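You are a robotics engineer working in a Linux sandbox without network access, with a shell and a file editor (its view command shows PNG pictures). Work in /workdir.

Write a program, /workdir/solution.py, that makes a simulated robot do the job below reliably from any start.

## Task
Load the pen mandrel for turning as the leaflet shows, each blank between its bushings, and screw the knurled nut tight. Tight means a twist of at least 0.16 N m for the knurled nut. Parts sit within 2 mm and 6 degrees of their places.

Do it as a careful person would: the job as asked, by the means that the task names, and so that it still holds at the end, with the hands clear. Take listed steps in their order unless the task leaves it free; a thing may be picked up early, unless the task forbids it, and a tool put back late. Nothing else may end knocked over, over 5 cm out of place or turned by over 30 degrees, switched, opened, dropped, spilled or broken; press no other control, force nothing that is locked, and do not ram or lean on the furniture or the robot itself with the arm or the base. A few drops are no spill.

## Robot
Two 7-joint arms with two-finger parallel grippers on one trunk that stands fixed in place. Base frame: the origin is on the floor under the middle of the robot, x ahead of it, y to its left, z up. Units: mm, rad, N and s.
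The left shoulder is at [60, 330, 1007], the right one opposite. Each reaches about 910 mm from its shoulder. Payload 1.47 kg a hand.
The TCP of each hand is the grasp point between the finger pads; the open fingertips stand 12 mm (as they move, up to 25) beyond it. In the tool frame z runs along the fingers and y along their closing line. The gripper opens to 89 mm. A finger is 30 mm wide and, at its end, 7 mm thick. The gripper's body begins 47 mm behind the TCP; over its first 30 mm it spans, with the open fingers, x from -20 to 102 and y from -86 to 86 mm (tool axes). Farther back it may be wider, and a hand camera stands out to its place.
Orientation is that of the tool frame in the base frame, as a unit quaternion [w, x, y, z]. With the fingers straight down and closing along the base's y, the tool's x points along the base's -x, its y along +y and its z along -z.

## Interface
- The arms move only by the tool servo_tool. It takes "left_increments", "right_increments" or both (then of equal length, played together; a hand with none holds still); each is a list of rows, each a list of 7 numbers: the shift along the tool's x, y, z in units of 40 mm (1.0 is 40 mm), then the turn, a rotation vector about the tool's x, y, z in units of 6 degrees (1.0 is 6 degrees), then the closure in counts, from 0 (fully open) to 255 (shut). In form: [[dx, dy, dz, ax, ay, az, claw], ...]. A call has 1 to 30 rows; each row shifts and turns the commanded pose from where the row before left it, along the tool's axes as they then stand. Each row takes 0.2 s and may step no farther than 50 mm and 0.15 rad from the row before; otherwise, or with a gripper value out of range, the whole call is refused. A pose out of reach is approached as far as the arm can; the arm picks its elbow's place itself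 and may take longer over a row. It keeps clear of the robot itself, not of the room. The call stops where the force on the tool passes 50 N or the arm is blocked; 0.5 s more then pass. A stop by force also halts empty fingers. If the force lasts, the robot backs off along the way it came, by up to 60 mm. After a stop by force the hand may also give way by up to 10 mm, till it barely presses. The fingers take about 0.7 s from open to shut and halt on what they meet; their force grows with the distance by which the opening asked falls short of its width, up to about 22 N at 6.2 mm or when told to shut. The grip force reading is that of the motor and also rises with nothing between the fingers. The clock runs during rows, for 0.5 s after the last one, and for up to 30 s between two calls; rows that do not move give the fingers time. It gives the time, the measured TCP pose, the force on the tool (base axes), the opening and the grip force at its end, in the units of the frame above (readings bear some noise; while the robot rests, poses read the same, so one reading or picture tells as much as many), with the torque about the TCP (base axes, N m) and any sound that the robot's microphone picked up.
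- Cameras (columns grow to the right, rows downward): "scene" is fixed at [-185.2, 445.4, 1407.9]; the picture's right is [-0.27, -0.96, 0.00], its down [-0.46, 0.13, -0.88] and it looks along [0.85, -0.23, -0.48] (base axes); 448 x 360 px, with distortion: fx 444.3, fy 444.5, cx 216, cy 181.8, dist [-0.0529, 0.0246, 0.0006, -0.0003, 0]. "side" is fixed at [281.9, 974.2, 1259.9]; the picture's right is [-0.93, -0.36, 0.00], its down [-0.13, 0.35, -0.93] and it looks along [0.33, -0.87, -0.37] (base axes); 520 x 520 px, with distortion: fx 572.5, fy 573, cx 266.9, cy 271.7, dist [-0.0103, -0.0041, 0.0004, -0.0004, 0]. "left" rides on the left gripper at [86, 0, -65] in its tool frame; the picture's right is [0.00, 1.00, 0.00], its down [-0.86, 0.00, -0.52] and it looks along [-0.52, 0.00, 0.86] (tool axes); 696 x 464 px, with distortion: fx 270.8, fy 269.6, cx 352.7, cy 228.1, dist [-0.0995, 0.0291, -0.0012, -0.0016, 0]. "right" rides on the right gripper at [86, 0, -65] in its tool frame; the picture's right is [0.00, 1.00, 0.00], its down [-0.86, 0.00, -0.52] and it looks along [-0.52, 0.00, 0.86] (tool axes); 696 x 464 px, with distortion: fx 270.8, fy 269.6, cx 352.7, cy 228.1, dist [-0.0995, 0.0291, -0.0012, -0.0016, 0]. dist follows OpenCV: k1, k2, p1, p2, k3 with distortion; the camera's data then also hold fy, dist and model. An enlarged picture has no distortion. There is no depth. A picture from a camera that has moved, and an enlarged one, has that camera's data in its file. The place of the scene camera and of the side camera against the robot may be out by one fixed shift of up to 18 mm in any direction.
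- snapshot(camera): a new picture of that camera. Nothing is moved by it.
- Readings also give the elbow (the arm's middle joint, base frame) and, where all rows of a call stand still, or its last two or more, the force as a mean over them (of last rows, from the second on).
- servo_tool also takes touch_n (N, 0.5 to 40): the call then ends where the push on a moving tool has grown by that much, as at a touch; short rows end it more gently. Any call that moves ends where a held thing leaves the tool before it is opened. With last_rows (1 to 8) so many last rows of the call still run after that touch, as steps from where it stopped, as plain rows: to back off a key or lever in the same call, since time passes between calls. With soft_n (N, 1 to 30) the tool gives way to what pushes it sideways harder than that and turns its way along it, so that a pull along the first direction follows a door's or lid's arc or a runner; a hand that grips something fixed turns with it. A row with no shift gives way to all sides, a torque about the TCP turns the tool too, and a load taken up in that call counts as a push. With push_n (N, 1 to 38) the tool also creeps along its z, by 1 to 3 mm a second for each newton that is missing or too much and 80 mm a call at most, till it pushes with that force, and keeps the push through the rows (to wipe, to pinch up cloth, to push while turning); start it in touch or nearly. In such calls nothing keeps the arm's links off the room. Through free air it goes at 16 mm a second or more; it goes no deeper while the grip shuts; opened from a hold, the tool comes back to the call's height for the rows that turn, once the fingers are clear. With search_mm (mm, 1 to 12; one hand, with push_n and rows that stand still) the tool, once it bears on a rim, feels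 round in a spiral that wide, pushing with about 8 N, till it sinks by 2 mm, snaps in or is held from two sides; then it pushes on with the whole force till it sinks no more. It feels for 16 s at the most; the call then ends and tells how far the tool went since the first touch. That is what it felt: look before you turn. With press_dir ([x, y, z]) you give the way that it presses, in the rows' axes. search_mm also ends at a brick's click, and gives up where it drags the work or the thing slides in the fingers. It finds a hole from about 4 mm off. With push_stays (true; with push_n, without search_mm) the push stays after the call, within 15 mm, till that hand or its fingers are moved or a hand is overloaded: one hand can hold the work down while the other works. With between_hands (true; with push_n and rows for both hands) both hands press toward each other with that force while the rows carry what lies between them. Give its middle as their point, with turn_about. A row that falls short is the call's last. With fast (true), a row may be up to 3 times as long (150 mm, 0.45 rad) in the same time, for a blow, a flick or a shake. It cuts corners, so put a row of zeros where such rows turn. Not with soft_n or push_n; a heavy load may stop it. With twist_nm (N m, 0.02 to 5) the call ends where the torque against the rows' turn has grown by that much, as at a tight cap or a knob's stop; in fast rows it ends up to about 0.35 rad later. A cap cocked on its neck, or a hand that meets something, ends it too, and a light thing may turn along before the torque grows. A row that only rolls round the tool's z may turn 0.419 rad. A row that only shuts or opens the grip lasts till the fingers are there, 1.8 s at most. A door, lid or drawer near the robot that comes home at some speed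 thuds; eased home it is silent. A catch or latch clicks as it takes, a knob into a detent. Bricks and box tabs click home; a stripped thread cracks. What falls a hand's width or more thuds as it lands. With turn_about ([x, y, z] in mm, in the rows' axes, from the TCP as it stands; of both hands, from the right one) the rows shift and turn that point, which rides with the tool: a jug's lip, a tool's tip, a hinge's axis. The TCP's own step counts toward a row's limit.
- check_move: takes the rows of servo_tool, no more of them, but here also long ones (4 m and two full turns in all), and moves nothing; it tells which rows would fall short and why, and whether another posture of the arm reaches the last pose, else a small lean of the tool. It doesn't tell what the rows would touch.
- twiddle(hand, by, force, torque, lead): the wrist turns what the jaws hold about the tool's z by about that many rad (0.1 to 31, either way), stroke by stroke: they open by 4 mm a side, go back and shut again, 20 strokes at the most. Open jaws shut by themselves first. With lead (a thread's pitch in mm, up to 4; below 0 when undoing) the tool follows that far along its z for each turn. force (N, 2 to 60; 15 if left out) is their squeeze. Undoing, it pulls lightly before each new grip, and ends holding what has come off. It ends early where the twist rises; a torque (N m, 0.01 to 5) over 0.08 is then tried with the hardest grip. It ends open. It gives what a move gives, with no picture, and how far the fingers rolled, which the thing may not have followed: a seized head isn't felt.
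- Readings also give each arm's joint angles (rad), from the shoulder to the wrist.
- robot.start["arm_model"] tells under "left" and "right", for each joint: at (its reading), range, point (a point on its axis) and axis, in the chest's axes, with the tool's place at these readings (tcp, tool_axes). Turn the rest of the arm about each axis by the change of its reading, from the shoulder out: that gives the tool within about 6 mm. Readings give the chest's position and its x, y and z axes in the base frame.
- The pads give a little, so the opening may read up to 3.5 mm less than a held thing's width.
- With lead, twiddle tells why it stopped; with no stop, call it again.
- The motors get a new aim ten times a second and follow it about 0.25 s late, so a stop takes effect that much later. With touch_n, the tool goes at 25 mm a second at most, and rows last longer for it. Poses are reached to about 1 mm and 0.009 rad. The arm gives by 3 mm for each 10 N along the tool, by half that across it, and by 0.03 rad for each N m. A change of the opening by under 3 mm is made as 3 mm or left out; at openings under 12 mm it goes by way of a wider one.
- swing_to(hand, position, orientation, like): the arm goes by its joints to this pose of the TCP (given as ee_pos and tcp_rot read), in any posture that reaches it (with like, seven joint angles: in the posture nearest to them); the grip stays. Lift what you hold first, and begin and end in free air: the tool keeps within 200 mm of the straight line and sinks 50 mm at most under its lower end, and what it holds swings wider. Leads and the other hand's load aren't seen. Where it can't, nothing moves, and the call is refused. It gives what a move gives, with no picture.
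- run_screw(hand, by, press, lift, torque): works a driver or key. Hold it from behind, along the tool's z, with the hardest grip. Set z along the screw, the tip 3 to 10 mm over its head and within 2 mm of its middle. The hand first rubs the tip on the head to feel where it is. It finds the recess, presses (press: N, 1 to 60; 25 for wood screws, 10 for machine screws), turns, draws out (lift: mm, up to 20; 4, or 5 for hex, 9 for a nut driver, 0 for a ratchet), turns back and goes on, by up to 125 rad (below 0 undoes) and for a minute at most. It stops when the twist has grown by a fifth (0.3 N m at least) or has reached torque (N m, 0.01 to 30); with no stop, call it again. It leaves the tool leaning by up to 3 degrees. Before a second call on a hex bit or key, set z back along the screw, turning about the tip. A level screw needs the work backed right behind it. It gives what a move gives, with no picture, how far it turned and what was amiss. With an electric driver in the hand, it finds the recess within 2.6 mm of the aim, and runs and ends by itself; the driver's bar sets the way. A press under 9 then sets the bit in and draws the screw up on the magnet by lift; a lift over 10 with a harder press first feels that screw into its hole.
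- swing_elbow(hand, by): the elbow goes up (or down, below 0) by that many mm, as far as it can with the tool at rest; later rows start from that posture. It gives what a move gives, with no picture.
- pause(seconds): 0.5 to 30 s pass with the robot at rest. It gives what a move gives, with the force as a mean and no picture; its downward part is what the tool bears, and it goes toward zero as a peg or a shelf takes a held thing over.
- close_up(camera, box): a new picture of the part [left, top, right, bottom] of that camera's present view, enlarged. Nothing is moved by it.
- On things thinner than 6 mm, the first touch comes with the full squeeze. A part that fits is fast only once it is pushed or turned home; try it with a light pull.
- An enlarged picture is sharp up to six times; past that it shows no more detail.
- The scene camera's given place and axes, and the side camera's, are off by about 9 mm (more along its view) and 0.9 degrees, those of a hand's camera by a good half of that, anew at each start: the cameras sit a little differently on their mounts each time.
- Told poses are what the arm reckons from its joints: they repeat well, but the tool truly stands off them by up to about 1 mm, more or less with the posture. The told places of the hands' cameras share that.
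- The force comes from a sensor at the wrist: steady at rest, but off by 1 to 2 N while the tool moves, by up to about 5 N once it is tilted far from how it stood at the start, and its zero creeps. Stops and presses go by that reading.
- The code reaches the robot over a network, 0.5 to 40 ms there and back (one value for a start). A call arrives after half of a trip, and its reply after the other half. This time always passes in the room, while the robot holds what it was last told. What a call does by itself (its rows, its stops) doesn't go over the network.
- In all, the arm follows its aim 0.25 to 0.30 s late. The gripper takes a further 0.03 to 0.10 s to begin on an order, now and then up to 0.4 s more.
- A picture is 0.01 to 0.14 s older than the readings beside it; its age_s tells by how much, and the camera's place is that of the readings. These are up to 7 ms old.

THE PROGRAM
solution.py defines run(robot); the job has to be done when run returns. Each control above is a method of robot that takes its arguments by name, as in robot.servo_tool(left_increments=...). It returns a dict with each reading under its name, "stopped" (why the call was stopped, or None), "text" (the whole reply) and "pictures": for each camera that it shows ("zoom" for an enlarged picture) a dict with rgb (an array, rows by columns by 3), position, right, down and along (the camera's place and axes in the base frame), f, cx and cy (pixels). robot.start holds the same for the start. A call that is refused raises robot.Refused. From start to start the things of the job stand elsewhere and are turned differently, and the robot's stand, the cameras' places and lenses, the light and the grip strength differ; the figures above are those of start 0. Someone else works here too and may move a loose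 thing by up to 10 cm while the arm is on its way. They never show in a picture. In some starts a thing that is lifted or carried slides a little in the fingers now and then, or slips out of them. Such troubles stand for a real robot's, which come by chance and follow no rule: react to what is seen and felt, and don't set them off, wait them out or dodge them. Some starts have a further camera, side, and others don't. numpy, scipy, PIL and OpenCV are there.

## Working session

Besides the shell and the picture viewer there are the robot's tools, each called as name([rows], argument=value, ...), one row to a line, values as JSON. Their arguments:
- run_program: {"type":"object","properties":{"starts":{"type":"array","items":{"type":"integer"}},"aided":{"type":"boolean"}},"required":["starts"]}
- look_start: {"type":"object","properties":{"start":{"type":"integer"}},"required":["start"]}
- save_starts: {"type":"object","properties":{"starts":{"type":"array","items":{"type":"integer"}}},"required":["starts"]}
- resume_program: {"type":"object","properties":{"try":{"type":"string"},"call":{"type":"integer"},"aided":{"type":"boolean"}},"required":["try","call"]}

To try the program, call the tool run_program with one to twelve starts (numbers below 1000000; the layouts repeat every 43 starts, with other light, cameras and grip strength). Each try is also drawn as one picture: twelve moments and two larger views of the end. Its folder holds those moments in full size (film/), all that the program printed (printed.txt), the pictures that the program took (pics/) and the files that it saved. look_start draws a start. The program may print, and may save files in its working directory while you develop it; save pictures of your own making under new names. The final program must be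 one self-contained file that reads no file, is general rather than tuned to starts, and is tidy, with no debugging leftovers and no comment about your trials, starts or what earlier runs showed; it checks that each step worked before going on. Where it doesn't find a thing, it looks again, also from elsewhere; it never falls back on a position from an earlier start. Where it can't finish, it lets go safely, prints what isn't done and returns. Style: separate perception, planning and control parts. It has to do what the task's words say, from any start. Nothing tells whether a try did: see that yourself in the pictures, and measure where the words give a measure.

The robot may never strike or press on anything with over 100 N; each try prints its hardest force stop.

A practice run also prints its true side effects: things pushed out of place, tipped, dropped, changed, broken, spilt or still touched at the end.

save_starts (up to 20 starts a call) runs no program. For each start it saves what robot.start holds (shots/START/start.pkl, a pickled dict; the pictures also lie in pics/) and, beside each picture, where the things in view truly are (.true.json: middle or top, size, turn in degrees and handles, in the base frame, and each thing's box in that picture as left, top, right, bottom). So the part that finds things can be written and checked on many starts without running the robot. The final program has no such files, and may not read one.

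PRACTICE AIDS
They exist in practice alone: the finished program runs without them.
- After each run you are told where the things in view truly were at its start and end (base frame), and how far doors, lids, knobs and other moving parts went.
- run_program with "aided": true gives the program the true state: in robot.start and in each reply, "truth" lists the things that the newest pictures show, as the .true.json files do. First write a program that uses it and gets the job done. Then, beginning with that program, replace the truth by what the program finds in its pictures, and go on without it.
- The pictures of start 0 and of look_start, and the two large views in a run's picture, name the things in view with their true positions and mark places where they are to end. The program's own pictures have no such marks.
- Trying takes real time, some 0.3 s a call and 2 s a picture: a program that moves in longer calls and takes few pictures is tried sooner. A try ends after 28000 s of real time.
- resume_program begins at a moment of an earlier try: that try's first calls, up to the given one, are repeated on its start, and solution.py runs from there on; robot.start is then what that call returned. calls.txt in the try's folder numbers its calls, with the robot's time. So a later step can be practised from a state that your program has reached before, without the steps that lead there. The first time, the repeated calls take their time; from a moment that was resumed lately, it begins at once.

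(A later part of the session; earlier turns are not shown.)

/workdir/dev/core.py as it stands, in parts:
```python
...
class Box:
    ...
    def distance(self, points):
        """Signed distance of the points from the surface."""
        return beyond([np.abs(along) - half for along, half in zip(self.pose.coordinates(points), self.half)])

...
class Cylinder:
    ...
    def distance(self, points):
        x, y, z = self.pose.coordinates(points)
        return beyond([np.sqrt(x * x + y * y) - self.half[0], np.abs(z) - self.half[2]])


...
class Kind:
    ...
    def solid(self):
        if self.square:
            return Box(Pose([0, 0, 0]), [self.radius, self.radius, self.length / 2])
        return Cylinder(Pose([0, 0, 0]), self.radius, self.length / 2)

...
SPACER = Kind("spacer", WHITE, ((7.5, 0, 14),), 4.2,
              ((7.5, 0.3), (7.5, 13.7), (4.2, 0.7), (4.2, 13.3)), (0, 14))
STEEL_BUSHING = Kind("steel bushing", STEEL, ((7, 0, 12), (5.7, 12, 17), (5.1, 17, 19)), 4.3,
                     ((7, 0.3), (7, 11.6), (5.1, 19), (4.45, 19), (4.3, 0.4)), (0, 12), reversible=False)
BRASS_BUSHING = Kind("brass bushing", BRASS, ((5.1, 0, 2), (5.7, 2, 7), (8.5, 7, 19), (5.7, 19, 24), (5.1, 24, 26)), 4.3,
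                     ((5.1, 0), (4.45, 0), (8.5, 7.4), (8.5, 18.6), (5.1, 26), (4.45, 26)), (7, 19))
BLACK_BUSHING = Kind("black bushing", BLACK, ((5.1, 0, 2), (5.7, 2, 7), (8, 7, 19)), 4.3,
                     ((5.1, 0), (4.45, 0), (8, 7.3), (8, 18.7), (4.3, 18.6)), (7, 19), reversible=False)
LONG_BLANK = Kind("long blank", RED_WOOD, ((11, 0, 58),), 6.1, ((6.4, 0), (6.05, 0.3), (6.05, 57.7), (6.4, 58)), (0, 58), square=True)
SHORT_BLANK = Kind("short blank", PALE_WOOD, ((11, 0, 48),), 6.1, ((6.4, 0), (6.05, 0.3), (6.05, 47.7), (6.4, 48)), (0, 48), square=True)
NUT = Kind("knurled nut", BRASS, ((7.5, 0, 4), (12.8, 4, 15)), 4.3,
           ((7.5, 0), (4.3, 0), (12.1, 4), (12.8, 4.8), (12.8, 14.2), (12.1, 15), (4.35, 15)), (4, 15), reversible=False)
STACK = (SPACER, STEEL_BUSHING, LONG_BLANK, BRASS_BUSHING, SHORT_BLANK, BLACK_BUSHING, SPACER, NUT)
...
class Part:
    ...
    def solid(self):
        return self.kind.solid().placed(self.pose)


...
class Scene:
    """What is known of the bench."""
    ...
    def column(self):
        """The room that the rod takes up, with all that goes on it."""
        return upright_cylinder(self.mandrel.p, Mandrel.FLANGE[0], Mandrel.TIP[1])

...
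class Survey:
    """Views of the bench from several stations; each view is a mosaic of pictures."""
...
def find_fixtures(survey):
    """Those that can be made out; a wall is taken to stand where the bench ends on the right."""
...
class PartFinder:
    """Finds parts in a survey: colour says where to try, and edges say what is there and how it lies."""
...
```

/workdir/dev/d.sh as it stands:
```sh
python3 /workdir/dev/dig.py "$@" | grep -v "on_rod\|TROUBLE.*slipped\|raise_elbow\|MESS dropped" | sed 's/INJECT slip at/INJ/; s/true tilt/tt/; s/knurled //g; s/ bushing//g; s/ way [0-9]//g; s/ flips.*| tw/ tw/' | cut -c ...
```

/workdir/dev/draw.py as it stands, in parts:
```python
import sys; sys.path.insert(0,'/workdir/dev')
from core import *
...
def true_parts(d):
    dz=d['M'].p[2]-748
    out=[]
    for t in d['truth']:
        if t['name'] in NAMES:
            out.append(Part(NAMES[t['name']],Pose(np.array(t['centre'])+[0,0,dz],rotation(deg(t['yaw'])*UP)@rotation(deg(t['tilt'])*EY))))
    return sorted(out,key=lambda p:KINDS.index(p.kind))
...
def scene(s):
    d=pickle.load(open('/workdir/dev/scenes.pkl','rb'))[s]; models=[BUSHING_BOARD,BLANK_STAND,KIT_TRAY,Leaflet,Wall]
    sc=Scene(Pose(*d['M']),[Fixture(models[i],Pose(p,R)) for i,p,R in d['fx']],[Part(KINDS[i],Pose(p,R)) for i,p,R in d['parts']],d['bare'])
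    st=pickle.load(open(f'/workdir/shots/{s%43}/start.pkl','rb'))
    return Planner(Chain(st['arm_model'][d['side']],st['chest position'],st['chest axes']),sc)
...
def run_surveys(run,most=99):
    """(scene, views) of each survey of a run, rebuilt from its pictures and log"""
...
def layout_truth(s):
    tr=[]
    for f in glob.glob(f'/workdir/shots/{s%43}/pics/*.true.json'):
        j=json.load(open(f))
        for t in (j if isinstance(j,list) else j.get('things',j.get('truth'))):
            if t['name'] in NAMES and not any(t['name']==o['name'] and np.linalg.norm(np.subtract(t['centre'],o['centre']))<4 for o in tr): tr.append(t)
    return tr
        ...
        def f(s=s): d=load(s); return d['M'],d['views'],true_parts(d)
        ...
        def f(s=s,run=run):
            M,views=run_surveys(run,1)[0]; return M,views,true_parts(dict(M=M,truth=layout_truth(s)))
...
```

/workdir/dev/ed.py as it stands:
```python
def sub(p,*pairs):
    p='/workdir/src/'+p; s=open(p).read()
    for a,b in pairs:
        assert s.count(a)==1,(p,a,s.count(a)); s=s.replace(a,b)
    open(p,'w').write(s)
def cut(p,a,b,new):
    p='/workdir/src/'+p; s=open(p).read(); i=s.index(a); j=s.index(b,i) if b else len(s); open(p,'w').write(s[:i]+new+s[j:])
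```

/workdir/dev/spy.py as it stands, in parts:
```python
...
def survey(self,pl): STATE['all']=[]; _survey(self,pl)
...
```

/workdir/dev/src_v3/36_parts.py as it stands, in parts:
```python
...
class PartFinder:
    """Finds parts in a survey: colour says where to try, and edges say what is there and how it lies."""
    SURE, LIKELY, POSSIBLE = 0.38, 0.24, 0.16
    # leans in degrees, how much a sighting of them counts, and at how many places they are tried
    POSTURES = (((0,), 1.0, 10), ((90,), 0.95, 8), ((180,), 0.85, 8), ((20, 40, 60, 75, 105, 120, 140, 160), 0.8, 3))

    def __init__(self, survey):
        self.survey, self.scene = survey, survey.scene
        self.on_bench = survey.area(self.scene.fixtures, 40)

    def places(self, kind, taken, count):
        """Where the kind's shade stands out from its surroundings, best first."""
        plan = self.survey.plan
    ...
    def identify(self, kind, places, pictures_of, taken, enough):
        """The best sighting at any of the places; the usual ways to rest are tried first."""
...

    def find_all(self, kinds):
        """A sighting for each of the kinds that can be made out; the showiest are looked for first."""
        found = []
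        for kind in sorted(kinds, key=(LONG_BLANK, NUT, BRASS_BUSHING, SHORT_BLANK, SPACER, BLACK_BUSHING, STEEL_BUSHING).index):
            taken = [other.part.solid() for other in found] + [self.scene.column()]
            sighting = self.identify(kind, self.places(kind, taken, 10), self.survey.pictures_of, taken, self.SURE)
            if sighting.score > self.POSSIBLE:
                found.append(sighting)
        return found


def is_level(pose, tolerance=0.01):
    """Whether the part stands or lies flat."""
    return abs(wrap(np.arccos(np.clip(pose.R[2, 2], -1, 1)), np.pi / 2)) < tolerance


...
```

```bash
cd /workdir/dev && cp -r ../src src_v4 && cat > /tmp/e1.py <<'EOF'
import sys; sys.path.insert(0,'/workdir/dev')
from ed import *
cut('36_parts.py','    def find_all(self, kinds):','def is_level(', '''    def find(self, kind, found):
        """The best sighting of the kind, away from those already found."""
        taken = [other.part.solid() for other in found] + [self.scene.column()]
        return self.identify(kind, self.places(kind, taken, 10), self.survey.pictures_of, taken, self.SURE)

    def find_all(self, kinds):
        """A sighting for each of the kinds that can be made out; where two fall on one place, the better keeps it."""
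        found, doubtful = [], []
        for kind in sorted(kinds, key=self.SHOWIEST_FIRST.index):
            sighting = self.find(kind, found)
            (found if sighting.score > self.SURE else doubtful).append(sighting)
        while doubtful:
            doubtful.sort(key=lambda sighting: sighting.score)
            sighting = doubtful.pop()
            if sighting.score < self.POSSIBLE:
                break
            if all(other.part.solid().distance(sighting.part.pose.p) > 2 for other in found):
                found.append(sighting)
            else:
                doubtful.append(self.find(sighting.part.kind, found))
        return found


''')
sub('36_parts.py',('''    SURE, LIKELY, POSSIBLE = 0.38, 0.24, 0.16
''','''    SURE, LIKELY, POSSIBLE = 0.38, 0.24, 0.16
    SHOWIEST_FIRST = (LONG_BLANK, NUT, BRASS_BUSHING, SHORT_BLANK, SPACER, BLACK_BUSHING, STEEL_BUSHING)
'''))
EOF
python3 /tmp/e1.py && ./build.sh dev/spy.py && cat draw.py && cat t_drop.py && cat t_route.py
```

```text
import sys; sys.path.insert(0,'/workdir/dev')
from core import *
import pickle,glob
np.set_printoptions(suppress=True,precision=2,linewidth=190)
def overlay(pic,items,scale=1,crop=None,out=None):
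    """items: (model,pose,colour)"""
    im=np.ascontiguousarray(pic.rgb[...,::-1]); o=np.zeros(2)
    if crop is not None:
        c=pic.project(crop[0]); h=crop[1]*pic.scale(crop[0]); scale=out/(2*h); o=c-h
        im=cv2.warpAffine(im,np.array([[scale,0,-o[0]*scale],[0,scale,-o[1]*scale]]),(out,out),flags=cv2.INTER_CUBIC)
    elif scale!=1: im=cv2.warpAffine(im,np.array([[scale,0,0],[0,scale,0]],float),(int(im.shape[1]*scale),int(im.shape[0]*scale)),flags=cv2.INTER_CUBIC)
    for model,pose,col in items:
        loc,_=pic.outline(model,pose,1.5)
        if len(loc):
            for x,y in (pic.project(pose.to_world(loc))-o)*scale: cv2.circle(im,(int(x*16),int(y*16)),10,col,-1,cv2.LINE_AA,4)
    return im
def sheet(ims,cols,name):
    ims=list(ims)
    while len(ims)%cols: ims.append(np.zeros_like(ims[0]))
    cv2.imwrite('/workdir/v/'+name,np.vstack([np.hstack(ims[i:i+cols]) for i in range(0,len(ims),cols)]))
def label(im,t,y=12):
    cv2.putText(im,t,(3,y),cv2.FONT_HERSHEY_SIMPLEX,0.4,(0,255,255),1); return im
NAMES={'spacer':SPACER,'steel bushing':STEEL_BUSHING,'long pen blank':LONG_BLANK,'brass bushing':BRASS_BUSHING,'short pen blank':SHORT_BLANK,'black bushing':BLACK_BUSHING,'knurled nut':NUT}
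def surveys(): return {int(f.split('start')[1].split('/')[0]):f for f in sorted(glob.glob('/workdir/runs/01[5-7]_start*/survey.pkl')) if 'start86' not in f}
def load(s):
    d=pickle.load(open(surveys()[s],'rb'))
    d['views']=[[Picture(shot,d['mount'],[Box(Pose(p,R),h) for p,R,h in bl]) for shot,bl in v] for v in d['views']]
    d['M']=Pose(*d['M']); tr=[]
    for t in d['truth']:
        if not any(t['name']==o['name'] and np.linalg.norm(np.subtract(t['centre'],o['centre']))<4 for o in tr): tr.append(t)
    d['truth']=tr; d['by']={t['name']:t for t in tr}
    return d
def true_parts(d):
    dz=d['M'].p[2]-748
    out=[]
    for t in d['truth']:
        if t['name'] in NAMES:
            out.append(Part(NAMES[t['name']],Pose(np.array(t['centre'])+[0,0,dz],rotation(deg(t['yaw'])*UP)@rotation(deg(t['tilt'])*EY))))
    return sorted(out,key=lambda p:KINDS.index(p.kind))
def best_tile(view,p):
    ok=[q for q in view if q.frames(p,15)]
    return min(ok,key=lambda q:np.abs(q.project(p)/q.rgb.shape[1::-1]-.5).max()) if ok else None
def scene(s):
    d=pickle.load(open('/workdir/dev/scenes.pkl','rb'))[s]; models=[BUSHING_BOARD,BLANK_STAND,KIT_TRAY,Leaflet,Wall]
    sc=Scene(Pose(*d['M']),[Fixture(models[i],Pose(p,R)) for i,p,R in d['fx']],[Part(KINDS[i],Pose(p,R)) for i,p,R in d['parts']],d['bare'])
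    st=pickle.load(open(f'/workdir/shots/{s%43}/start.pkl','rb'))
    return Planner(Chain(st['arm_model'][d['side']],st['chest position'],st['chest axes']),sc)
def describe(pl,t):
    if not t: return 'NONE'
    def st(a): return f"tilt {np.degrees(np.arctan2(a.tool.R[2,0],-a.tool.R[2,2])):.0f} az {np.degrees(wrap(hand_azimuth(a.tool)-pl.chain.outward(a.tool.p))):.0f} c {a.cost:.1f}"
    return f"{st(t.taking)} w {t.taking.hold.width:.0f}+{t.taking.opening-t.taking.hold.width:.0f}{' LOOSE roll %.0f'%np.degrees(np.arcsin(t.taking.tool.R[2,1])) if t.taking.hold.loose else ''} -> {'rod' if t.threads else 'bench lean %.0f'%np.degrees(Part(None,t.placing.part_pose).lean)} {st(t.placing)} drop {t.placing.drop}"
def topview(pl,centre,half=130,size=330,extra=()):
    sc=pl.scene; M=sc.mandrel; c=M.to_local(centre)[:2]; k=size/2/half; im=np.full((size,size,3),255,np.uint8)
    def px(p): l=M.to_local(p)[...,:2]-c; return np.stack([size/2+k*l[...,0],size/2-k*l[...,1]],-1)
    for so,col in [(s,(0,0,0)) for s in sc.solids()[1:]]+[(s,(0,0,255)) for s in extra]:
        if so.half.max()>1000: continue
        pts=so.pose.to_world(grid(*[[-h,h] for h in so.half])) if isinstance(so,Box) else so.pose.to_world(np.vstack([circle(so.half[0],z,16)[0] for z in(-so.half[2],so.half[2])]))
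        cv2.polylines(im,[cv2.convexHull(px(pts).astype(np.int32))],True,col,1)
    d=unit((pl.chain.shoulder-centre)*[1,1,0]); cv2.line(im,tuple(px(centre+d*60).astype(int)),tuple(px(centre+d*130).astype(int)),(0,160,0),1)
    return im
def dump(run):
    D=pickle.load(open(glob.glob(f'/workdir/runs/{run}*/dump.pkl')[0],'rb'))
    for d in D:
        if 'pic' not in d: continue
        shot,bl,mount=d['pic']; d['pic']=Picture(shot,mount,[Box(Pose(p,R),h) for p,R,h in bl])
        for k in ('pose','tool','M'):
            if k in d: d[k]=Pose(*d[k])
        if 'kind' in d: d['kind']=KINDS[d['kind']]
    return D
def routed(d):
    """planner, hold, tool, joints, transfer of a 'route' dump"""
    models=[BUSHING_BOARD,BLANK_STAND,KIT_TRAY,Leaflet,Wall]
    sc=Scene(Pose(*d['M']),[Fixture(models[i],Pose(*p)) for i,p in d['fix']],[Part(KINDS[i],Pose(*p)) for i,p in d['parts']],None,d['loaded'])
    ch=Chain.__new__(Chain); ch.__dict__.update(d['chain']); ch.tool=Pose(*ch.tool)
    hold=Hold(KINDS[d['hold'][0]],Pose(*d['hold'][1]),d['hold'][2]); t,c,w=d['placing']
    return Planner(ch,sc),hold,Pose(*d['tool']),d['joints'],Transfer(None,Stance(hold,Pose(*t),hold.width+8,c,0,[Pose(*x) for x in w]),d['threads'])
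import json,re
def run_surveys(run,most=99):
    """(scene, views) of each survey of a run, rebuilt from its pictures and log"""
    d=glob.glob(f'/workdir/runs/{run}*/')[0]; l=[x for x in open(d+'log.txt') if 'calibrate' in x][0]
    v=[np.array(x.split(),float) for x in re.findall(r'\[([^\]s]*)\]',l)]; yaw=float(re.search(r'yaw (\S+)',l).group(1))
    M=yawed(v[0],deg(yaw)); mount=np.r_[v[1],deg(v[2])]
    M=yawed(M.p,M.yaw+np.pi*(M.R[:,1]@(M.p-[60,330*np.sign(M.p[1]),0])<0))
    out=[]; views=[]; cur=[]; last=-99
    for f in sorted(glob.glob(d+'pics/*_zoom.json')):
        j=json.load(open(f)); n=int(f.split('/')[-1].split('_')[0])
        if abs(j['f']-609)>40 or abs(j['cx']-348)<60:
            if len(views)>=2: out.append((M,views))
            if len(out)>=most: return out
            views=[]; cur=[]; continue
        j['rgb']=cv2.imread(f[:-4]+'png')[...,::-1].copy(); cur.append(Picture(j,mount))
        if len(cur)==4: views.append(cur); cur=[]
    if len(views)>=2: out.append((M,views))
    return out
def layout_truth(s):
    tr=[]
    for f in glob.glob(f'/workdir/shots/{s%43}/pics/*.true.json'):
        j=json.load(open(f))
        for t in (j if isinstance(j,list) else j.get('things',j.get('truth'))):
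            if t['name'] in NAMES and not any(t['name']==o['name'] and np.linalg.norm(np.subtract(t['centre'],o['centre']))<4 for o in tr): tr.append(t)
    return tr
def first_surveys():
    """name, loader -> (M, views, true parts)"""
    out=[]
    for s in surveys():
        def f(s=s): d=load(s); return d['M'],d['views'],true_parts(d)
        out.append((str(s),f))
    seen=set(surveys())
    for l in sorted(glob.glob('/workdir/runs/0[2-9]*/log.txt')):
        run=l.split('/')[3]; s=int(run.split('start')[1])
        if s in seen or 'calibrate' not in open(l).read() or len(glob.glob(f'/workdir/runs/{run}/pics/*zoom.png'))<22: continue
        seen.add(s)
        def f(s=s,run=run):
            M,views=run_surveys(run,1)[0]; return M,views,true_parts(dict(M=M,truth=layout_truth(s)))
        out.append((run,f))
    return out
from draw import *
import time
def body(kind): 
    if kind.square: return kind.solid().surface(3.0)
    return np.vstack([circle(r,kind.level(z),16)[0] for r,a,b in kind.barrels for z in (a,b)])
def case(n):
    rng=np.random.default_rng(n); S=[87,89,100,101,104,108,109,129,90,91,92,94,97,98,106,107,113,117,122,123,124,125,126,127,128,130]
    s=S[rng.integers(len(S))]; pl=scene(s); sc=pl.scene; sc.loaded=i=int(rng.integers(8)); kind=STACK[i]
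    for k in STACK[:i+1]:
        last=min([p for p in sc.parts if p.kind is k],key=lambda p:flat_distance(p.pose.p,sc.mandrel.p)); sc.parts.remove(last)
    solids=sc.solids()[1:]; pts=body(kind)
    def gap(pose): w=pose.to_world(pts); return min(so.distance(w+.3*UP).min() for so in solids)
    while True:
        u=rng.random(); p=last.pose.p*u+sc.mandrel.p*(1-u)+rng.normal(0,45,3)
        lean=deg(rng.choice([90,90,90,90,0,180] if kind is not NUT else [0,180,180,90])); 
        fl=sc.floors(p,0.01)[-1]; pose=posed(kind,p,fl,lean,rng.uniform(0,6.28))
        if gap(pose)<0 or sc.mandrel.to_local(p)[1]<-180: continue
        how='free'
        if abs(lean-np.pi/2)<.01 and not kind.square and fl==sc.bench and rng.random()<.7:
            d=np.cross(pose.R[:,2],UP)*rng.choice([-1,1])
            for k in range(250):
                if gap(pose.shifted(d))<0: how='contact'; break
                pose=pose.shifted(d)
                if sc.mandrel.to_local(pose.p)[1]<-180 or sc.mandrel.to_local(pose.p)[0]<-330: break
            if how=='contact': pose=pose.shifted(-d*rng.choice([0,0,2,5]))
        break
    part=Part(kind,pose); sc.parts.append(part)
    return s,pl,part,f'{kind.name} lean {np.degrees(lean):.0f} floor {fl-sc.bench:.0f} {how} gap {gap(pose):.0f} at {sc.mandrel.to_local(pose.p)[:2].round()} dist {flat_distance(pose.p,pl.chain.shoulder):.0f}'
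if __name__=='__main__':
    for n in (range(int(sys.argv[1]),int(sys.argv[2]),2) if sys.argv[1]!='-' else map(int,sys.argv[2:])):
        s,pl,part,txt=case(n); t0=time.time(); steps=[]
        for k in range(5):
            t=pl.transfer(part); steps.append(describe(pl,t))
            if not t or t.threads: break
            q=t.placing.part_pose; part.pose=part.kind.rested(q.p,pl.scene.bench,toppled(q.R))
        print(n,'OK' if t and t.threads else 'FAIL',len(steps),s,txt,f'{time.time()-t0:.0f}s','||'.join(steps),flush=True)
import sys,time; sys.path.insert(0,'/workdir/dev')
from draw import *
def low(pl,st):
    p=pl.chain.track(along([*st.way,st.tool],25),st.joints); return pl.chain.solutions(st.tool)[0] if p is None else p[-1]
for s in ([int(a) for a in sys.argv[1:]] or surveys()):
    pl=scene(s); sc=pl.scene; out=f'{s}'; tm=0
    for i,k in enumerate(STACK):
        sc.loaded=i
        for n in range(4):
            part=min([p for p in sc.parts if p.kind is k],key=lambda p:flat_distance(p.pose.p,sc.mandrel.p))
            t=pl.transfer(part)
            if not t: break
            sc.parts.remove(part); t0=time.process_time()
            r=next(pl.low_routes(t.taking.hold,t.taking.tool,low(pl,t.taking),t),[None])[0]; tm=max(tm,time.process_time()-t0)
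            out+=' '+('' if t.threads else 'b')+('HIGH' if r is None else f"{r[0].p[2]-t.taking.tool.p[2]:.0f}"+(f"/{flat_distance(r[2].p,sc.tip):.0f}" if r[2:] else ''))
            if t.threads: break
            part.pose=t.placing.part_pose.shifted(-t.placing.drop*UP); sc.parts.append(part)
    print(out,f'max {tm:.1f}s',flush=True)
```

```bash
cd /workdir/dev && cat > t_329.py <<'EOF'
from draw import *
import time
R=run_surveys('043_start329')
print(len(R))
tr=layout_truth(329)
for M,views in R[1:4]:
    sc=Scene(M); sc.loaded=int(sys.argv[1]); sv=Survey(views,sc); sc.fixtures=find_fixtures(sv); t0=time.time()
    F=PartFinder(sv).find_all(STACK[sc.loaded:])
    P=true_parts(dict(M=M,truth=tr))
    print(f'{time.time()-t0:.0f}s',[(f.part.kind.name[:6],round(f.score,2),round(min(np.linalg.norm(p.pose.p-f.part.pose.p) for p in P if p.kind is f.part.kind))) for f in F],flush=True)
EOF
W=220 bash d.sh 043_start329 | head -40; python3 t_329.py 0
```

```text
== 043_start329
[ 33 36s] survey spacer [ 743. -273. 736.] 0deg 0.37 n=8
[ 40 58s] identify spacer 0.61 [ 742.38 -273.51 736.84] lean 0 err [ 0.38 0.49 -0.16] tt 0
[ 54 82s] servo_tool stopped: stopped in row 2 (right hand): the held thing left the tool; the commanded pose is now the measured one
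[ 55 83s] servo_tool stopped: stopped in row 2 (right hand): the held thing left the tool; the commanded pose is now the measured one
[ 79 95s] survey spacer [557. -28. 751.] WRONG([735.0, -372.0, 737.0] 0deg) 0deg 0.25; steel [552. -12. 738.] WRONG([558.0, -29.0, 754.0] 0deg) 0deg 0.21 n=10
[ 99 147s] touch_down True over goal 176.5
[100 159s] feel_down over goal 96.5 lateral [-0.17 0.07] F [-0.27 -3.32 0.96]
[113 183s] identify steel 0.10 [556.8 -19.32 738.47] lean 180 err [ -1.2 9.68 -15.53] tt 0
[113 183s] TROUBLE in fetch : the steel cannot be taken where it lies
[136 198s] survey spacer [558. -29. 750.] WRONG([688.0, -199.0, 771.0] 0deg) 0deg 0.22; steel [887. -71. 735.] WRONG([558.0, -29.0, 754.0] 0deg) 107deg 0.20 n=9
[143 226s] identify steel 0.14 [882.46 -75.06 735.9 ] lean 90 err [324.46 -46.06 -18.1 ] tt 0
[143 226s] TROUBLE in fetch : the steel cannot be taken where it lies
[161 237s] survey spacer [557. -28. 751.] WRONG([688.0, -199.0, 771.0] 0deg) 0deg 0.25; steel [ 811. -474. 738.] WRONG([558.0, -29.0, 754.0] 0deg) 113deg 0.21 n=9
[168 264s] identify steel 0.14 [ 808.85 -470.28 736.35] lean 90 err [ 250.85 -441.28 -17.65] tt 0
[168 264s] TROUBLE in fetch : the steel cannot be taken where it lies
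[191 278s] survey spacer [557. -29. 751.] WRONG([688.0, -199.0, 771.0] 0deg) 0deg 0.24; steel [ 814. -467. 734.] WRONG([558.0, -29.0, 754.0] 0deg) 107deg 0.20 n=9
[198 310s] identify steel 0.14 [ 809.01 -469.86 735.88] lean 90 err [ 251.01 -440.86 -18.12] tt 0
[198 310s] TROUBLE in fetch : the steel cannot be taken where it lies
[221 324s] survey spacer [559. -29. 751.] WRONG([688.0, -199.0, 771.0] 0deg) 0deg 0.24; steel [ 810. -476. 738.] WRONG([558.0, -29.0, 754.0] 0deg) 114deg 0.19 n=9
[228 354s] identify steel 0.12 [ 808.64 -474.06 738.46] lean 0 err [ 250.64 -445.06 -15.54] tt 0
[228 354s] TROUBLE in fetch : the steel cannot be taken where it lies
[246 366s] survey spacer [557. -29. 751.] WRONG([688.0, -199.0, 771.0] 0deg) 0deg 0.26; steel [ 877. -120. 738.] WRONG([558.0, -29.0, 754.0] 0deg) 117deg 0.20 n=9
[253 391s] identify steel 0.12 [ 874.84 -124.47 737.41] lean 107 err [316.84 -95.47 -16.59] tt 0
[253 391s] TROUBLE in fetch : the steel cannot be taken where it lies
[276 404s] survey spacer [557. -29. 750.] WRONG([688.0, -199.0, 771.0] 0deg) 0deg 0.26; steel [886. -70. 736.] WRONG([558.0, -29.0, 754.0] 0deg) 111deg 0.22 n=9
[283 434s] identify steel 0.15 [883.04 -75.09 735.71] lean 90 err [325.04 -46.09 -18.29] tt 0
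[283 434s] TROUBLE in fetch : the steel cannot be taken where it lies
[306 448s] survey spacer [558. -29. 750.] WRONG([688.0, -199.0, 771.0] 0deg) 0deg 0.24; steel [ 811. -477. 736.] WRONG([558.0, -29.0, 754.0] 0deg) 112deg 0.20 n=9
[313 477s] identify steel 0.13 [ 810.65 -473.92 735.94] lean 90 err [ 252.65 -444.92 -18.06] tt 0
[313 477s] TROUBLE in fetch : the steel cannot be taken where it lies
[331 490s] survey spacer [558. -29. 751.] WRONG([688.0, -199.0, 771.0] 0deg) 0deg 0.24; steel [ 877. -121. 738.] WRONG([558.0, -29.0, 754.0] 0deg) 114deg 0.20 n=9
[338 515s] identify steel 0.14 [ 875.56 -125.64 737.54] lean 110 err [317.56 -96.64 -16.46] tt 0
[338 515s] TROUBLE in fetch : the steel cannot be taken where it lies
[338 515s] report the steel cannot be taken where it lies
[340 521s] END loaded 1 cpu 217 rss 603
   rod -2.6:0.23 0.7:0.71 8.5:0.23 7.6:0.24 8.2:0.23 -3.5:0.17 8.2:0.24 8.2:0.24 8.2:0.24 8.5:0.23 | twiddle 0.0 | lifts 35 35
10
12s [('long b', 0.49, 2), ('knurle', 0.52, 3), ('brass ', 0.44, 1), ('short ', 0.42, 1), ('spacer', 0.5, 2), ('black ', 0.59, 1), ('steel ', 0.41, 2)]
15s [('long b', 0.57, 2), ('knurle', 0.46, 2), ('brass ', 0.44, 1), ('short ', 0.5, 2), ('black ', 0.51, 2), ('steel ', 0.4, 1)]
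15s [('long b', 0.54, 2), ('knurle', 0.47, 2), ('brass ', 0.44, 1), ('short ', 0.51, 1), ('black ', 0.58, 1), ('steel ', 0.4, 1), ('spacer', 0.2, 123), ('spacer', 0.16, 247)]
```

```bash
cd /workdir && ls runs | tail -80 | tr '\n' ' '; echo; cat dev/spy.py; cat dev/dig.py
```

```text
017_start125 017_start126 017_start127 017_start128 017_start130 018_start0 019_start0 020_start0 021_start3 022_start3 023_start3 024_start3 025_start3 026_start3 027_start3 028_start25 028_start36 029_start172 029_start173 029_start177 029_start180 030_start106 030_start113 030_start117 030_start122 030_start128 030_start177 031_start113 031_start122 031_start128 031_start177 032_start176 032_start183 032_start186 032_start192 032_start194 032_start208 032_start210 032_start213 033_start192 034_start192 035_start177 035_start194 035_start213 035_start301 036_start213 036_start302 036_start303 036_start304 036_start305 036_start306 036_start307 036_start308 036_start309 036_start310 037_start309 038_start311 038_start312 038_start313 038_start314 039_start315 039_start316 039_start317 039_start318 040_start319 040_start320 040_start321 040_start322 040_start323 040_start324 041_start323 041_start324 042_start321 042_start322 043_start325 043_start326 043_start327 043_start328 043_start329 043_start330 


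import pickle, time, sys, resource
np.set_printoptions(suppress=True,precision=2,linewidth=190)
NAMES={'spacer':SPACER,'steel bushing':STEEL_BUSHING,'long pen blank':LONG_BLANK,'brass bushing':BRASS_BUSHING,'short pen blank':SHORT_BLANK,'black bushing':BLACK_BUSHING,'knurled nut':NUT}
STATE=dict(t=0,n=0,truth=[],job=None); DUMP=[]
def say(*a): (STATE.get('quiet') and a[0][:4]!='MESS') or print(f"[{STATE['n']:3d} {STATE['t']:5.0f}s]",*a,file=open('log.txt','a'))
def true_of(kind,p):
    c=[t for t in STATE['truth'] if NAMES.get(t['name']) is kind]
    if not c: return ''
    t=min(c,key=lambda t:np.linalg.norm(p-t['centre'])); return f"err {p-t['centre']} true tilt {t['tilt']}"
def pk(pic): return (pic.shot,[(b.pose.p,b.pose.R,b.half) for b in pic.blinds],STATE['job'].observer.arm.mount)
def traced(owner,name,show):
    g=owner if isinstance(owner,dict) else None
    f=g[name] if g else getattr(owner,name)
    def w(*a,**k):
        try: r=f(*a,**k)
        except Trouble as e:
            if not getattr(e,'said',0): e.said=1; say('TROUBLE in',name,':',e)
            raise
        s=show(r,*a,**k) if show else None
        if s: say(name,s)
        return r
    if g: g[name]=w
    else: setattr(owner,name,w)
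def st(a): return f"tilt {np.degrees(np.arctan2(a.tool.R[2,0],-a.tool.R[2,2])):.0f} az {np.degrees(wrap(hand_azimuth(a.tool)-STATE['job'].planner.chain.outward(a.tool.p))):.0f} c {a.cost:.1f} way {len(a.way)}"
def sh_transfer(t,pl,part):
    if not t: return f'{part.kind.name} NONE'
    return f"{part.kind.name}: {st(t.taking)} w {t.taking.hold.width:.0f}+{t.taking.opening-t.taking.hold.width:.0f}{' LOOSE roll %.0f'%np.degrees(np.arcsin(t.taking.tool.R[2,1])) if t.taking.hold.loose else ''} -> {'rod' if t.threads else 'bench lean %.0f'%np.degrees(Part(None,t.placing.part_pose).lean)} {st(t.placing)} drop {t.placing.drop}"
def sh_rest(r,part,pic,slack):
    DUMP.append(dict(tag='rest',n=STATE['n'],kind=KINDS.index(part.kind),pose=(part.pose.p,part.pose.R),pic=pk(pic)))
    return f"{r.score:.2f} shift {r.part.pose.p-part.pose.p} turn {np.degrees(turn_between(r.part.pose.R,part.pose.R)):.1f} lean {np.degrees(part.lean):.0f} {true_of(part.kind,r.part.pose.p)}"
def sh_held(r,kind,exp,tool,pic):
    ax=facing(hand_azimuth(tool),0)*[1,-1,-1]
    DUMP.append(dict(tag='held',n=STATE['n'],kind=KINDS.index(kind),pose=(exp.p,exp.R),tool=(tool.p,tool.R),pic=pk(pic)))
    return f"{support(kind,r,pic)/100:.2f} shift {(r.p-exp.p)@ax} turn {np.degrees(rotation_vector(r.R@exp.R.T)@ax)} {true_of(kind,r.p)}"
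def sh_rod(r,sc,pic):
    DUMP.append(dict(tag='rod',n=STATE['n'],loaded=sc.loaded,M=(sc.mandrel.p,sc.mandrel.R),pic=pk(pic)))
    return f"{STACK[sc.loaded].name} {np.array(r)} {true_of(STACK[sc.loaded],sc.seat(sc.loaded).p)}"
G=globals()
traced(Planner,'transfer',sh_transfer); traced(G,'resting',sh_rest); traced(G,'between_fingers',sh_held); traced(G,'on_rod',sh_rod)
traced(G,'find_tip',lambda r,pic,M,s: STATE['job'].scene and f"{r[0]-STATE['job'].scene.tip} {r[1]:.2f}")
traced(G,'calibrate',lambda r,s,a: f"{r[0].p} yaw {np.degrees(r[0].yaw):.1f} mount {r[1][:3]} {np.degrees(r[1][3:])} views {len(s)} anchors {len(a)}")
def off(s):
    c=[t for t in STATE.get('all',[]) if NAMES.get(t['name']) is s.part.kind]
    if not c: return ''
    t=min(c,key=lambda t:np.linalg.norm(s.part.pose.p-t['centre'])); e=np.linalg.norm(s.part.pose.p-t['centre']); a=abs(t['tilt']-np.degrees(s.part.lean))
    return f" WRONG({t['centre']} {t['tilt']}deg)" if e>5 or min(a,abs(180-a-2*min(t['tilt'],np.degrees(s.part.lean))) if s.part.kind.reversible else 99)>12 else ''
def missing(r,kinds):
    return ''.join(f"; MISSING {k.name} {[(t['centre'],t['tilt']) for t in STATE.get('all',[])[::-1] if NAMES.get(t['name']) is k][:2]} 9deg 0" for k in set(kinds) if sum(s.part.kind is k for s in r)<kinds.count(k))
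traced(PartFinder,'find_all',lambda r,pf,kinds:'; '.join(f"{s.part.kind.name} {s.part.pose.p.round()}{off(s)} {np.degrees(s.part.lean):.0f}deg {s.score:.2f}" for s in r)+missing(r,kinds))
_survey=Observer.survey
def survey(self,pl): STATE['all']=[]; _survey(self,pl)
Observer.survey=survey
traced(PartFinder,'identify',lambda r,self,kind,*a,**k: k and (f"{kind.name} {r.score:.2f}"+(f" {r.part.pose.p} lean {np.degrees(r.part.lean):.0f} {true_of(kind,r.part.pose.p)}" if r.part else '')))
def sh_feel(r,arm,push):
    h=STATE['job'].handler
    return f"over goal {h.over_goal():.1f} lateral {(h.held_pose.p-h.tip)[:2]} F {arm.force}"
traced(Arm,'feel_down',sh_feel)
traced(Handler,'touch_down',lambda r,h,d,*a,**k: (r or h.hold) and f"{r} "+(f"over goal {h.over_goal():.1f}" if h.hold else f"z {h.arm.pose.p[2]:.1f}"))
traced(Job,'report',lambda r,j,why:str(why))
for n in ('take','carry','set_down','thread','tighten','reseat'): traced(Handler,n,None)
def sh_follow(r,arm,*route):
    route=route[:4] if flat_distance(route[-1].p,STATE['job'].scene.tip)<60 else route[:2]
    STATE['route']=f"lift {route[0].p[2]-arm.aim.p[2]:.0f} across {flat_distance(route[0].p,route[1].p):.0f} turn {np.degrees(turn_between(route[0].R,route[1].R)):.0f}"+(f" back {flat_distance(route[2].p,route[3].p):.0f}" if route[2:] else ''); return f"{r} "+STATE['route']
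traced(Arm,'can_follow',sh_follow)
def pp(p): return (p.p,p.R)
_lr=Planner.low_routes
def lr(self,hold,tool,joints,t):
    sc=self.scene; models=[BUSHING_BOARD,BLANK_STAND,KIT_TRAY,Leaflet,Wall]
    DUMP.append(dict(tag='route',n=STATE['n'],M=pp(sc.mandrel),loaded=sc.loaded,fix=[(models.index(f.model),pp(f.pose)) for f in sc.fixtures],parts=[(KINDS.index(p.kind),pp(p.pose)) for p in sc.parts],
        hold=(KINDS.index(hold.kind),pp(hold.pose),hold.width),tool=pp(tool),joints=joints,threads=t.threads,placing=(pp(t.placing.tool),t.placing.cost,[pp(w) for w in t.placing.way]),chain=self.chain.__dict__|{'tool':pp(self.chain.tool)}))
    return _lr(self,hold,tool,joints,t)
Planner.low_routes=lr
traced(Handler,'descend',lambda r,h,s: h.hold and 'HIGH carry')
traced(Arm,'raise_elbow',lambda r,arm,q: STATE['job'].handler and STATE['job'].handler.hold and q is not None and np.abs(arm.joints-q).max()>.8 and f"wanted {q} got {arm.joints}")
for n in ('fetch','finish','take_stock'): traced(Job,n,None)
def sh_travel(r,arm,pose,joints=None):
    n=STATE.pop('ref',0); q=arm.chain.solve(pose) if joints is None else joints
    if n or not r or np.abs(arm.joints-q).max()>.5: return f"{r} refusals {n} wanted {q} got {arm.joints}"
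traced(Arm,'travel',sh_travel)
_init=Job.__init__
def init(self,robot): STATE['job']=self; _init(self,robot)
Job.__init__=init
_run=run
def run(robot):
    class Spy:
        def __getattr__(self,n):
            f=getattr(robot,n)
            if n in('start','Refused'): return f
            def g(**k):
                try: r=f(**k)
                except robot.Refused as e: (say('refused',n,e) if n!='swing_to' else STATE.update(ref=STATE.get('ref',0)+1)); raise
                STATE['n']+=1; STATE['t']=r.get('t',STATE['t'])
                if n=='swing_elbow': say(n,k)
                if n=='twiddle': say(n,r.get('fingers rolled'),r[k['hand']+'_ee_pos'])
                if r.get('truth'): STATE['truth']=r['truth']; STATE['all']=[t for t in STATE.get('all',[]) if t not in r['truth']][-40:]+r['truth']
                if r.get('stopped') and 'touch_n' not in k and 'search_mm' not in k: say(n,'stopped:',r['stopped'])
                for key in r:
                    if 'out of reach' in key or 'sound' in key: say(n,key,r[key])
                return r
            return g
    t0=time.process_time()
    try: _run(Spy())
    finally: pickle.dump(DUMP,open('dump.pkl','wb'))
    say('END loaded',STATE['job'].scene and STATE['job'].scene.loaded,f'cpu {time.process_time()-t0:.0f} rss {resource.getrusage(0).ru_maxrss/1024:.0f}')
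import sys,glob,re
import numpy as np
def vec(l,k):
    m=re.search(k+r' \[([^\]]*)\]',l); return np.array(m.group(1).split(),float) if m else np.zeros(3)
for pat in sys.argv[1:]:
  for f in sorted(glob.glob(f'/workdir/runs/{pat}*/log.txt')):
    print('==',f.split('/')[3]); prev=''; rods=[]; flips=[]; tw=0; lifts=[]
    for l in open(f):
        l=l.rstrip()
        if not l or l.startswith('....'): continue
        w=l.split(']',1)[-1].split(); k=w[0] if w else ''; show=True
        if k=='calibrate': show='views 6 anchors 1' not in l
        elif k=='find_all': l=l[:13]+' survey '+'; '.join(s for s in l[22:].split('; ') if 'WRONG' in s or ' 0deg' not in s or float(s.split()[-1])<.38)+f" n={l.count('deg')}"
        elif k=='transfer': show='bench' in l or 'NONE' in l or max(map(float,re.findall(r' c ([\d.]+)',l)))>6 or 'drop 0' not in l
        elif k=='resting':
            if prev.split(']',1)[-1].split()[0]=='resting' and prev[:5]==l[:5]: flips.append(prev.split()[prev.split().index('resting')+1]+'/'+w[1]); show=False
            else: show=float(w[1])<.33 or np.abs(vec(l,'shift')).max()>2.5
        elif k=='between_fingers': show=float(w[1])<.12 or np.abs(vec(l,'shift')).max()>2 or np.abs(vec(l,'turn')).max()>3 or 3<int(w[-1] if w[-1].isdigit() else 0)%90<87
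        elif k=='find_tip': show=float(w[-1])>.5 and np.abs(vec(l,'find_tip')).max()>1
        elif k=='touch_down': show='True' in l and 'goal' in l and float(w[-1])>2 or ' z ' in l
        elif k=='feel_down': show=float(w[3])>1.5
        elif k=='on_rod':
            v=vec(l,'(?:spacer|bushing|blank|nut)'); rods.append(f'{v[0]:.1f}:{v[1]:.2f}'); show=False
        elif k=='travel': show='False' in l
        elif k=='swing_elbow': show=False
        elif k=='can_follow': show='False' in l; lifts+=[w[3]]*(not show)
        elif k=='twiddle':
            show='stopped' in l and 'torque asked' not in l
            if 'stopped' not in l: tw+=float(w[1]) if w[1]!='None' else 0
        if show: print(re.sub(r' +',' ',l)[:230])
        prev=l
    print('   rod',' '.join(rods),'| flips',' '.join(flips),f'| twiddle {tw:.1f} | lifts',' '.join(lifts))
```

```bash
cd /workdir && for r in runs/03[6-9]* runs/04[0-3]*; do if ! grep -q "INJECT\|MESS" $r/log.txt 2>/dev/null; then grep -B3 "slipped out" $r/log.txt 2>/dev/null | cut -c1-130 | sed "s|^|$(basename $r | cut -c1-12) |" | grep -v "stopped: stopped" | tail -n +1 ; fi; done | grep -v "^.*--$" | cut -c1-150
```

```text
036_start310 [ 47    72s] descend HIGH carry
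036_start310 [ 49    74s] between_fingers 0.15 shift [-0.46  0.29  0.59] turn [0.04 0.3  0.  ] err [-0.76 -0.8   0.11] true tilt 0
036_start310 [ 50    75s] TROUBLE in set_down : the spacer slipped out of the fingers
036_start310 [158   236s] resting 0.47 shift [ 0.92  0.4  -0.42] turn 0.0 lean 0 err [-0.41  0.08 -0.55] true tilt 0
036_start310 [166   245s] can_follow True lift 35 across 181 turn 30 back 38
036_start310 [168   249s] TROUBLE in carry : the brass bushing slipped out of the fingers
040_start320 [ 88   136s] resting 0.45 shift [-0.85  1.76 -0.12] turn 1.1 lean 0 
040_start320 [ 94   144s] can_follow True lift 20 across 159 turn 11 back 35
040_start320 [ 96   148s] TROUBLE in carry : the long blank slipped out of the fingers
040_start323 [324   536s] resting 0.62 shift [-0.87  0.69  0.01] turn 0.0 lean 0 
040_start323 [332   545s] can_follow True lift 20 across 296 turn 30 back 39
040_start323 [334   548s] TROUBLE in carry : the spacer slipped out of the fingers
041_start323 [257   459s] resting 0.62 shift [ 1.79 -1.2   0.95] turn 0.0 lean 0 err [ 0.13 -0.74  0.82] true tilt 0
041_start323 [263   465s] can_follow True lift 20 across 297 turn 30 back 38
041_start323 [265   472s] TROUBLE in carry : the spacer slipped out of the fingers
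041_start324 [106   181s] transfer long blank: tilt 62 az 5 c 2.5 way 1 w 22+7 -> rod tilt 62 az -44 c 0.5 way 1 drop 0
041_start324 [110   188s] resting 0.51 shift [-0.67 -0.42  0.24] turn 0.4 lean 0 err [-0.21 -0.53 -1.56] true tilt 0
041_start324 [120   203s] TROUBLE in carry : the long blank slipped out of the fingers
042_start322 [ 66   109s] resting 0.26 shift [ 1.5   0.98 -0.16] turn 0.0 lean 180 err [ 0.49  0.23 -2.14] true tilt 0
042_start322 [ 73   116s] can_follow True lift 35 across 215 turn 45 back 39
042_start322 [ 75   122s] TROUBLE in carry : the steel bushing slipped out of the fingers
042_start322 [157   254s] resting 0.61 shift [0.84 0.24 0.22] turn 0.0 lean 0 err [-0.06 -0.03 -1.82] true tilt 0
042_start322 [165   262s] can_follow True lift 35 across 119 turn 15 back 108
042_start322 [166   264s] TROUBLE in carry : the brass bushing slipped out of the fingers
043_start326 [140   216s] resting 0.57 shift [ 0.54  0.42 -0.54] turn 0.1 lean 0 err [ 1.12  0.71 -0.23] true tilt 0
043_start326 [148   226s] can_follow True lift 20 across 239 turn 55 back 35
043_start326 [150   232s] TROUBLE in carry : the short blank slipped out of the fingers
043_start328 [ 86   135s] transfer long blank: tilt 45 az 33 c 0.7 way 1 w 22+16 -> rod tilt 45 az -43 c 0.5 way 1 drop 0
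043_start328 [ 90   140s] resting 0.55 shift [-0.23 -0.63 -0.04] turn 0.4 lean 0 err [-0.28  0.65 -1.3 ] true tilt 0
043_start328 [ 99   154s] TROUBLE in carry : the long blank slipped out of the fingers
043_start329 [ 44    68s] resting 0.66 shift [ 0.22 -0.65  0.33] turn 0.0 lean 0 err [ 0.6  -0.16  0.17] true tilt 0
043_start329 [ 51    75s] can_follow True lift 35 across 56 turn 0 back 39
043_start329 [ 54    82s] TROUBLE in thread : the spacer slipped out of the fingers
```

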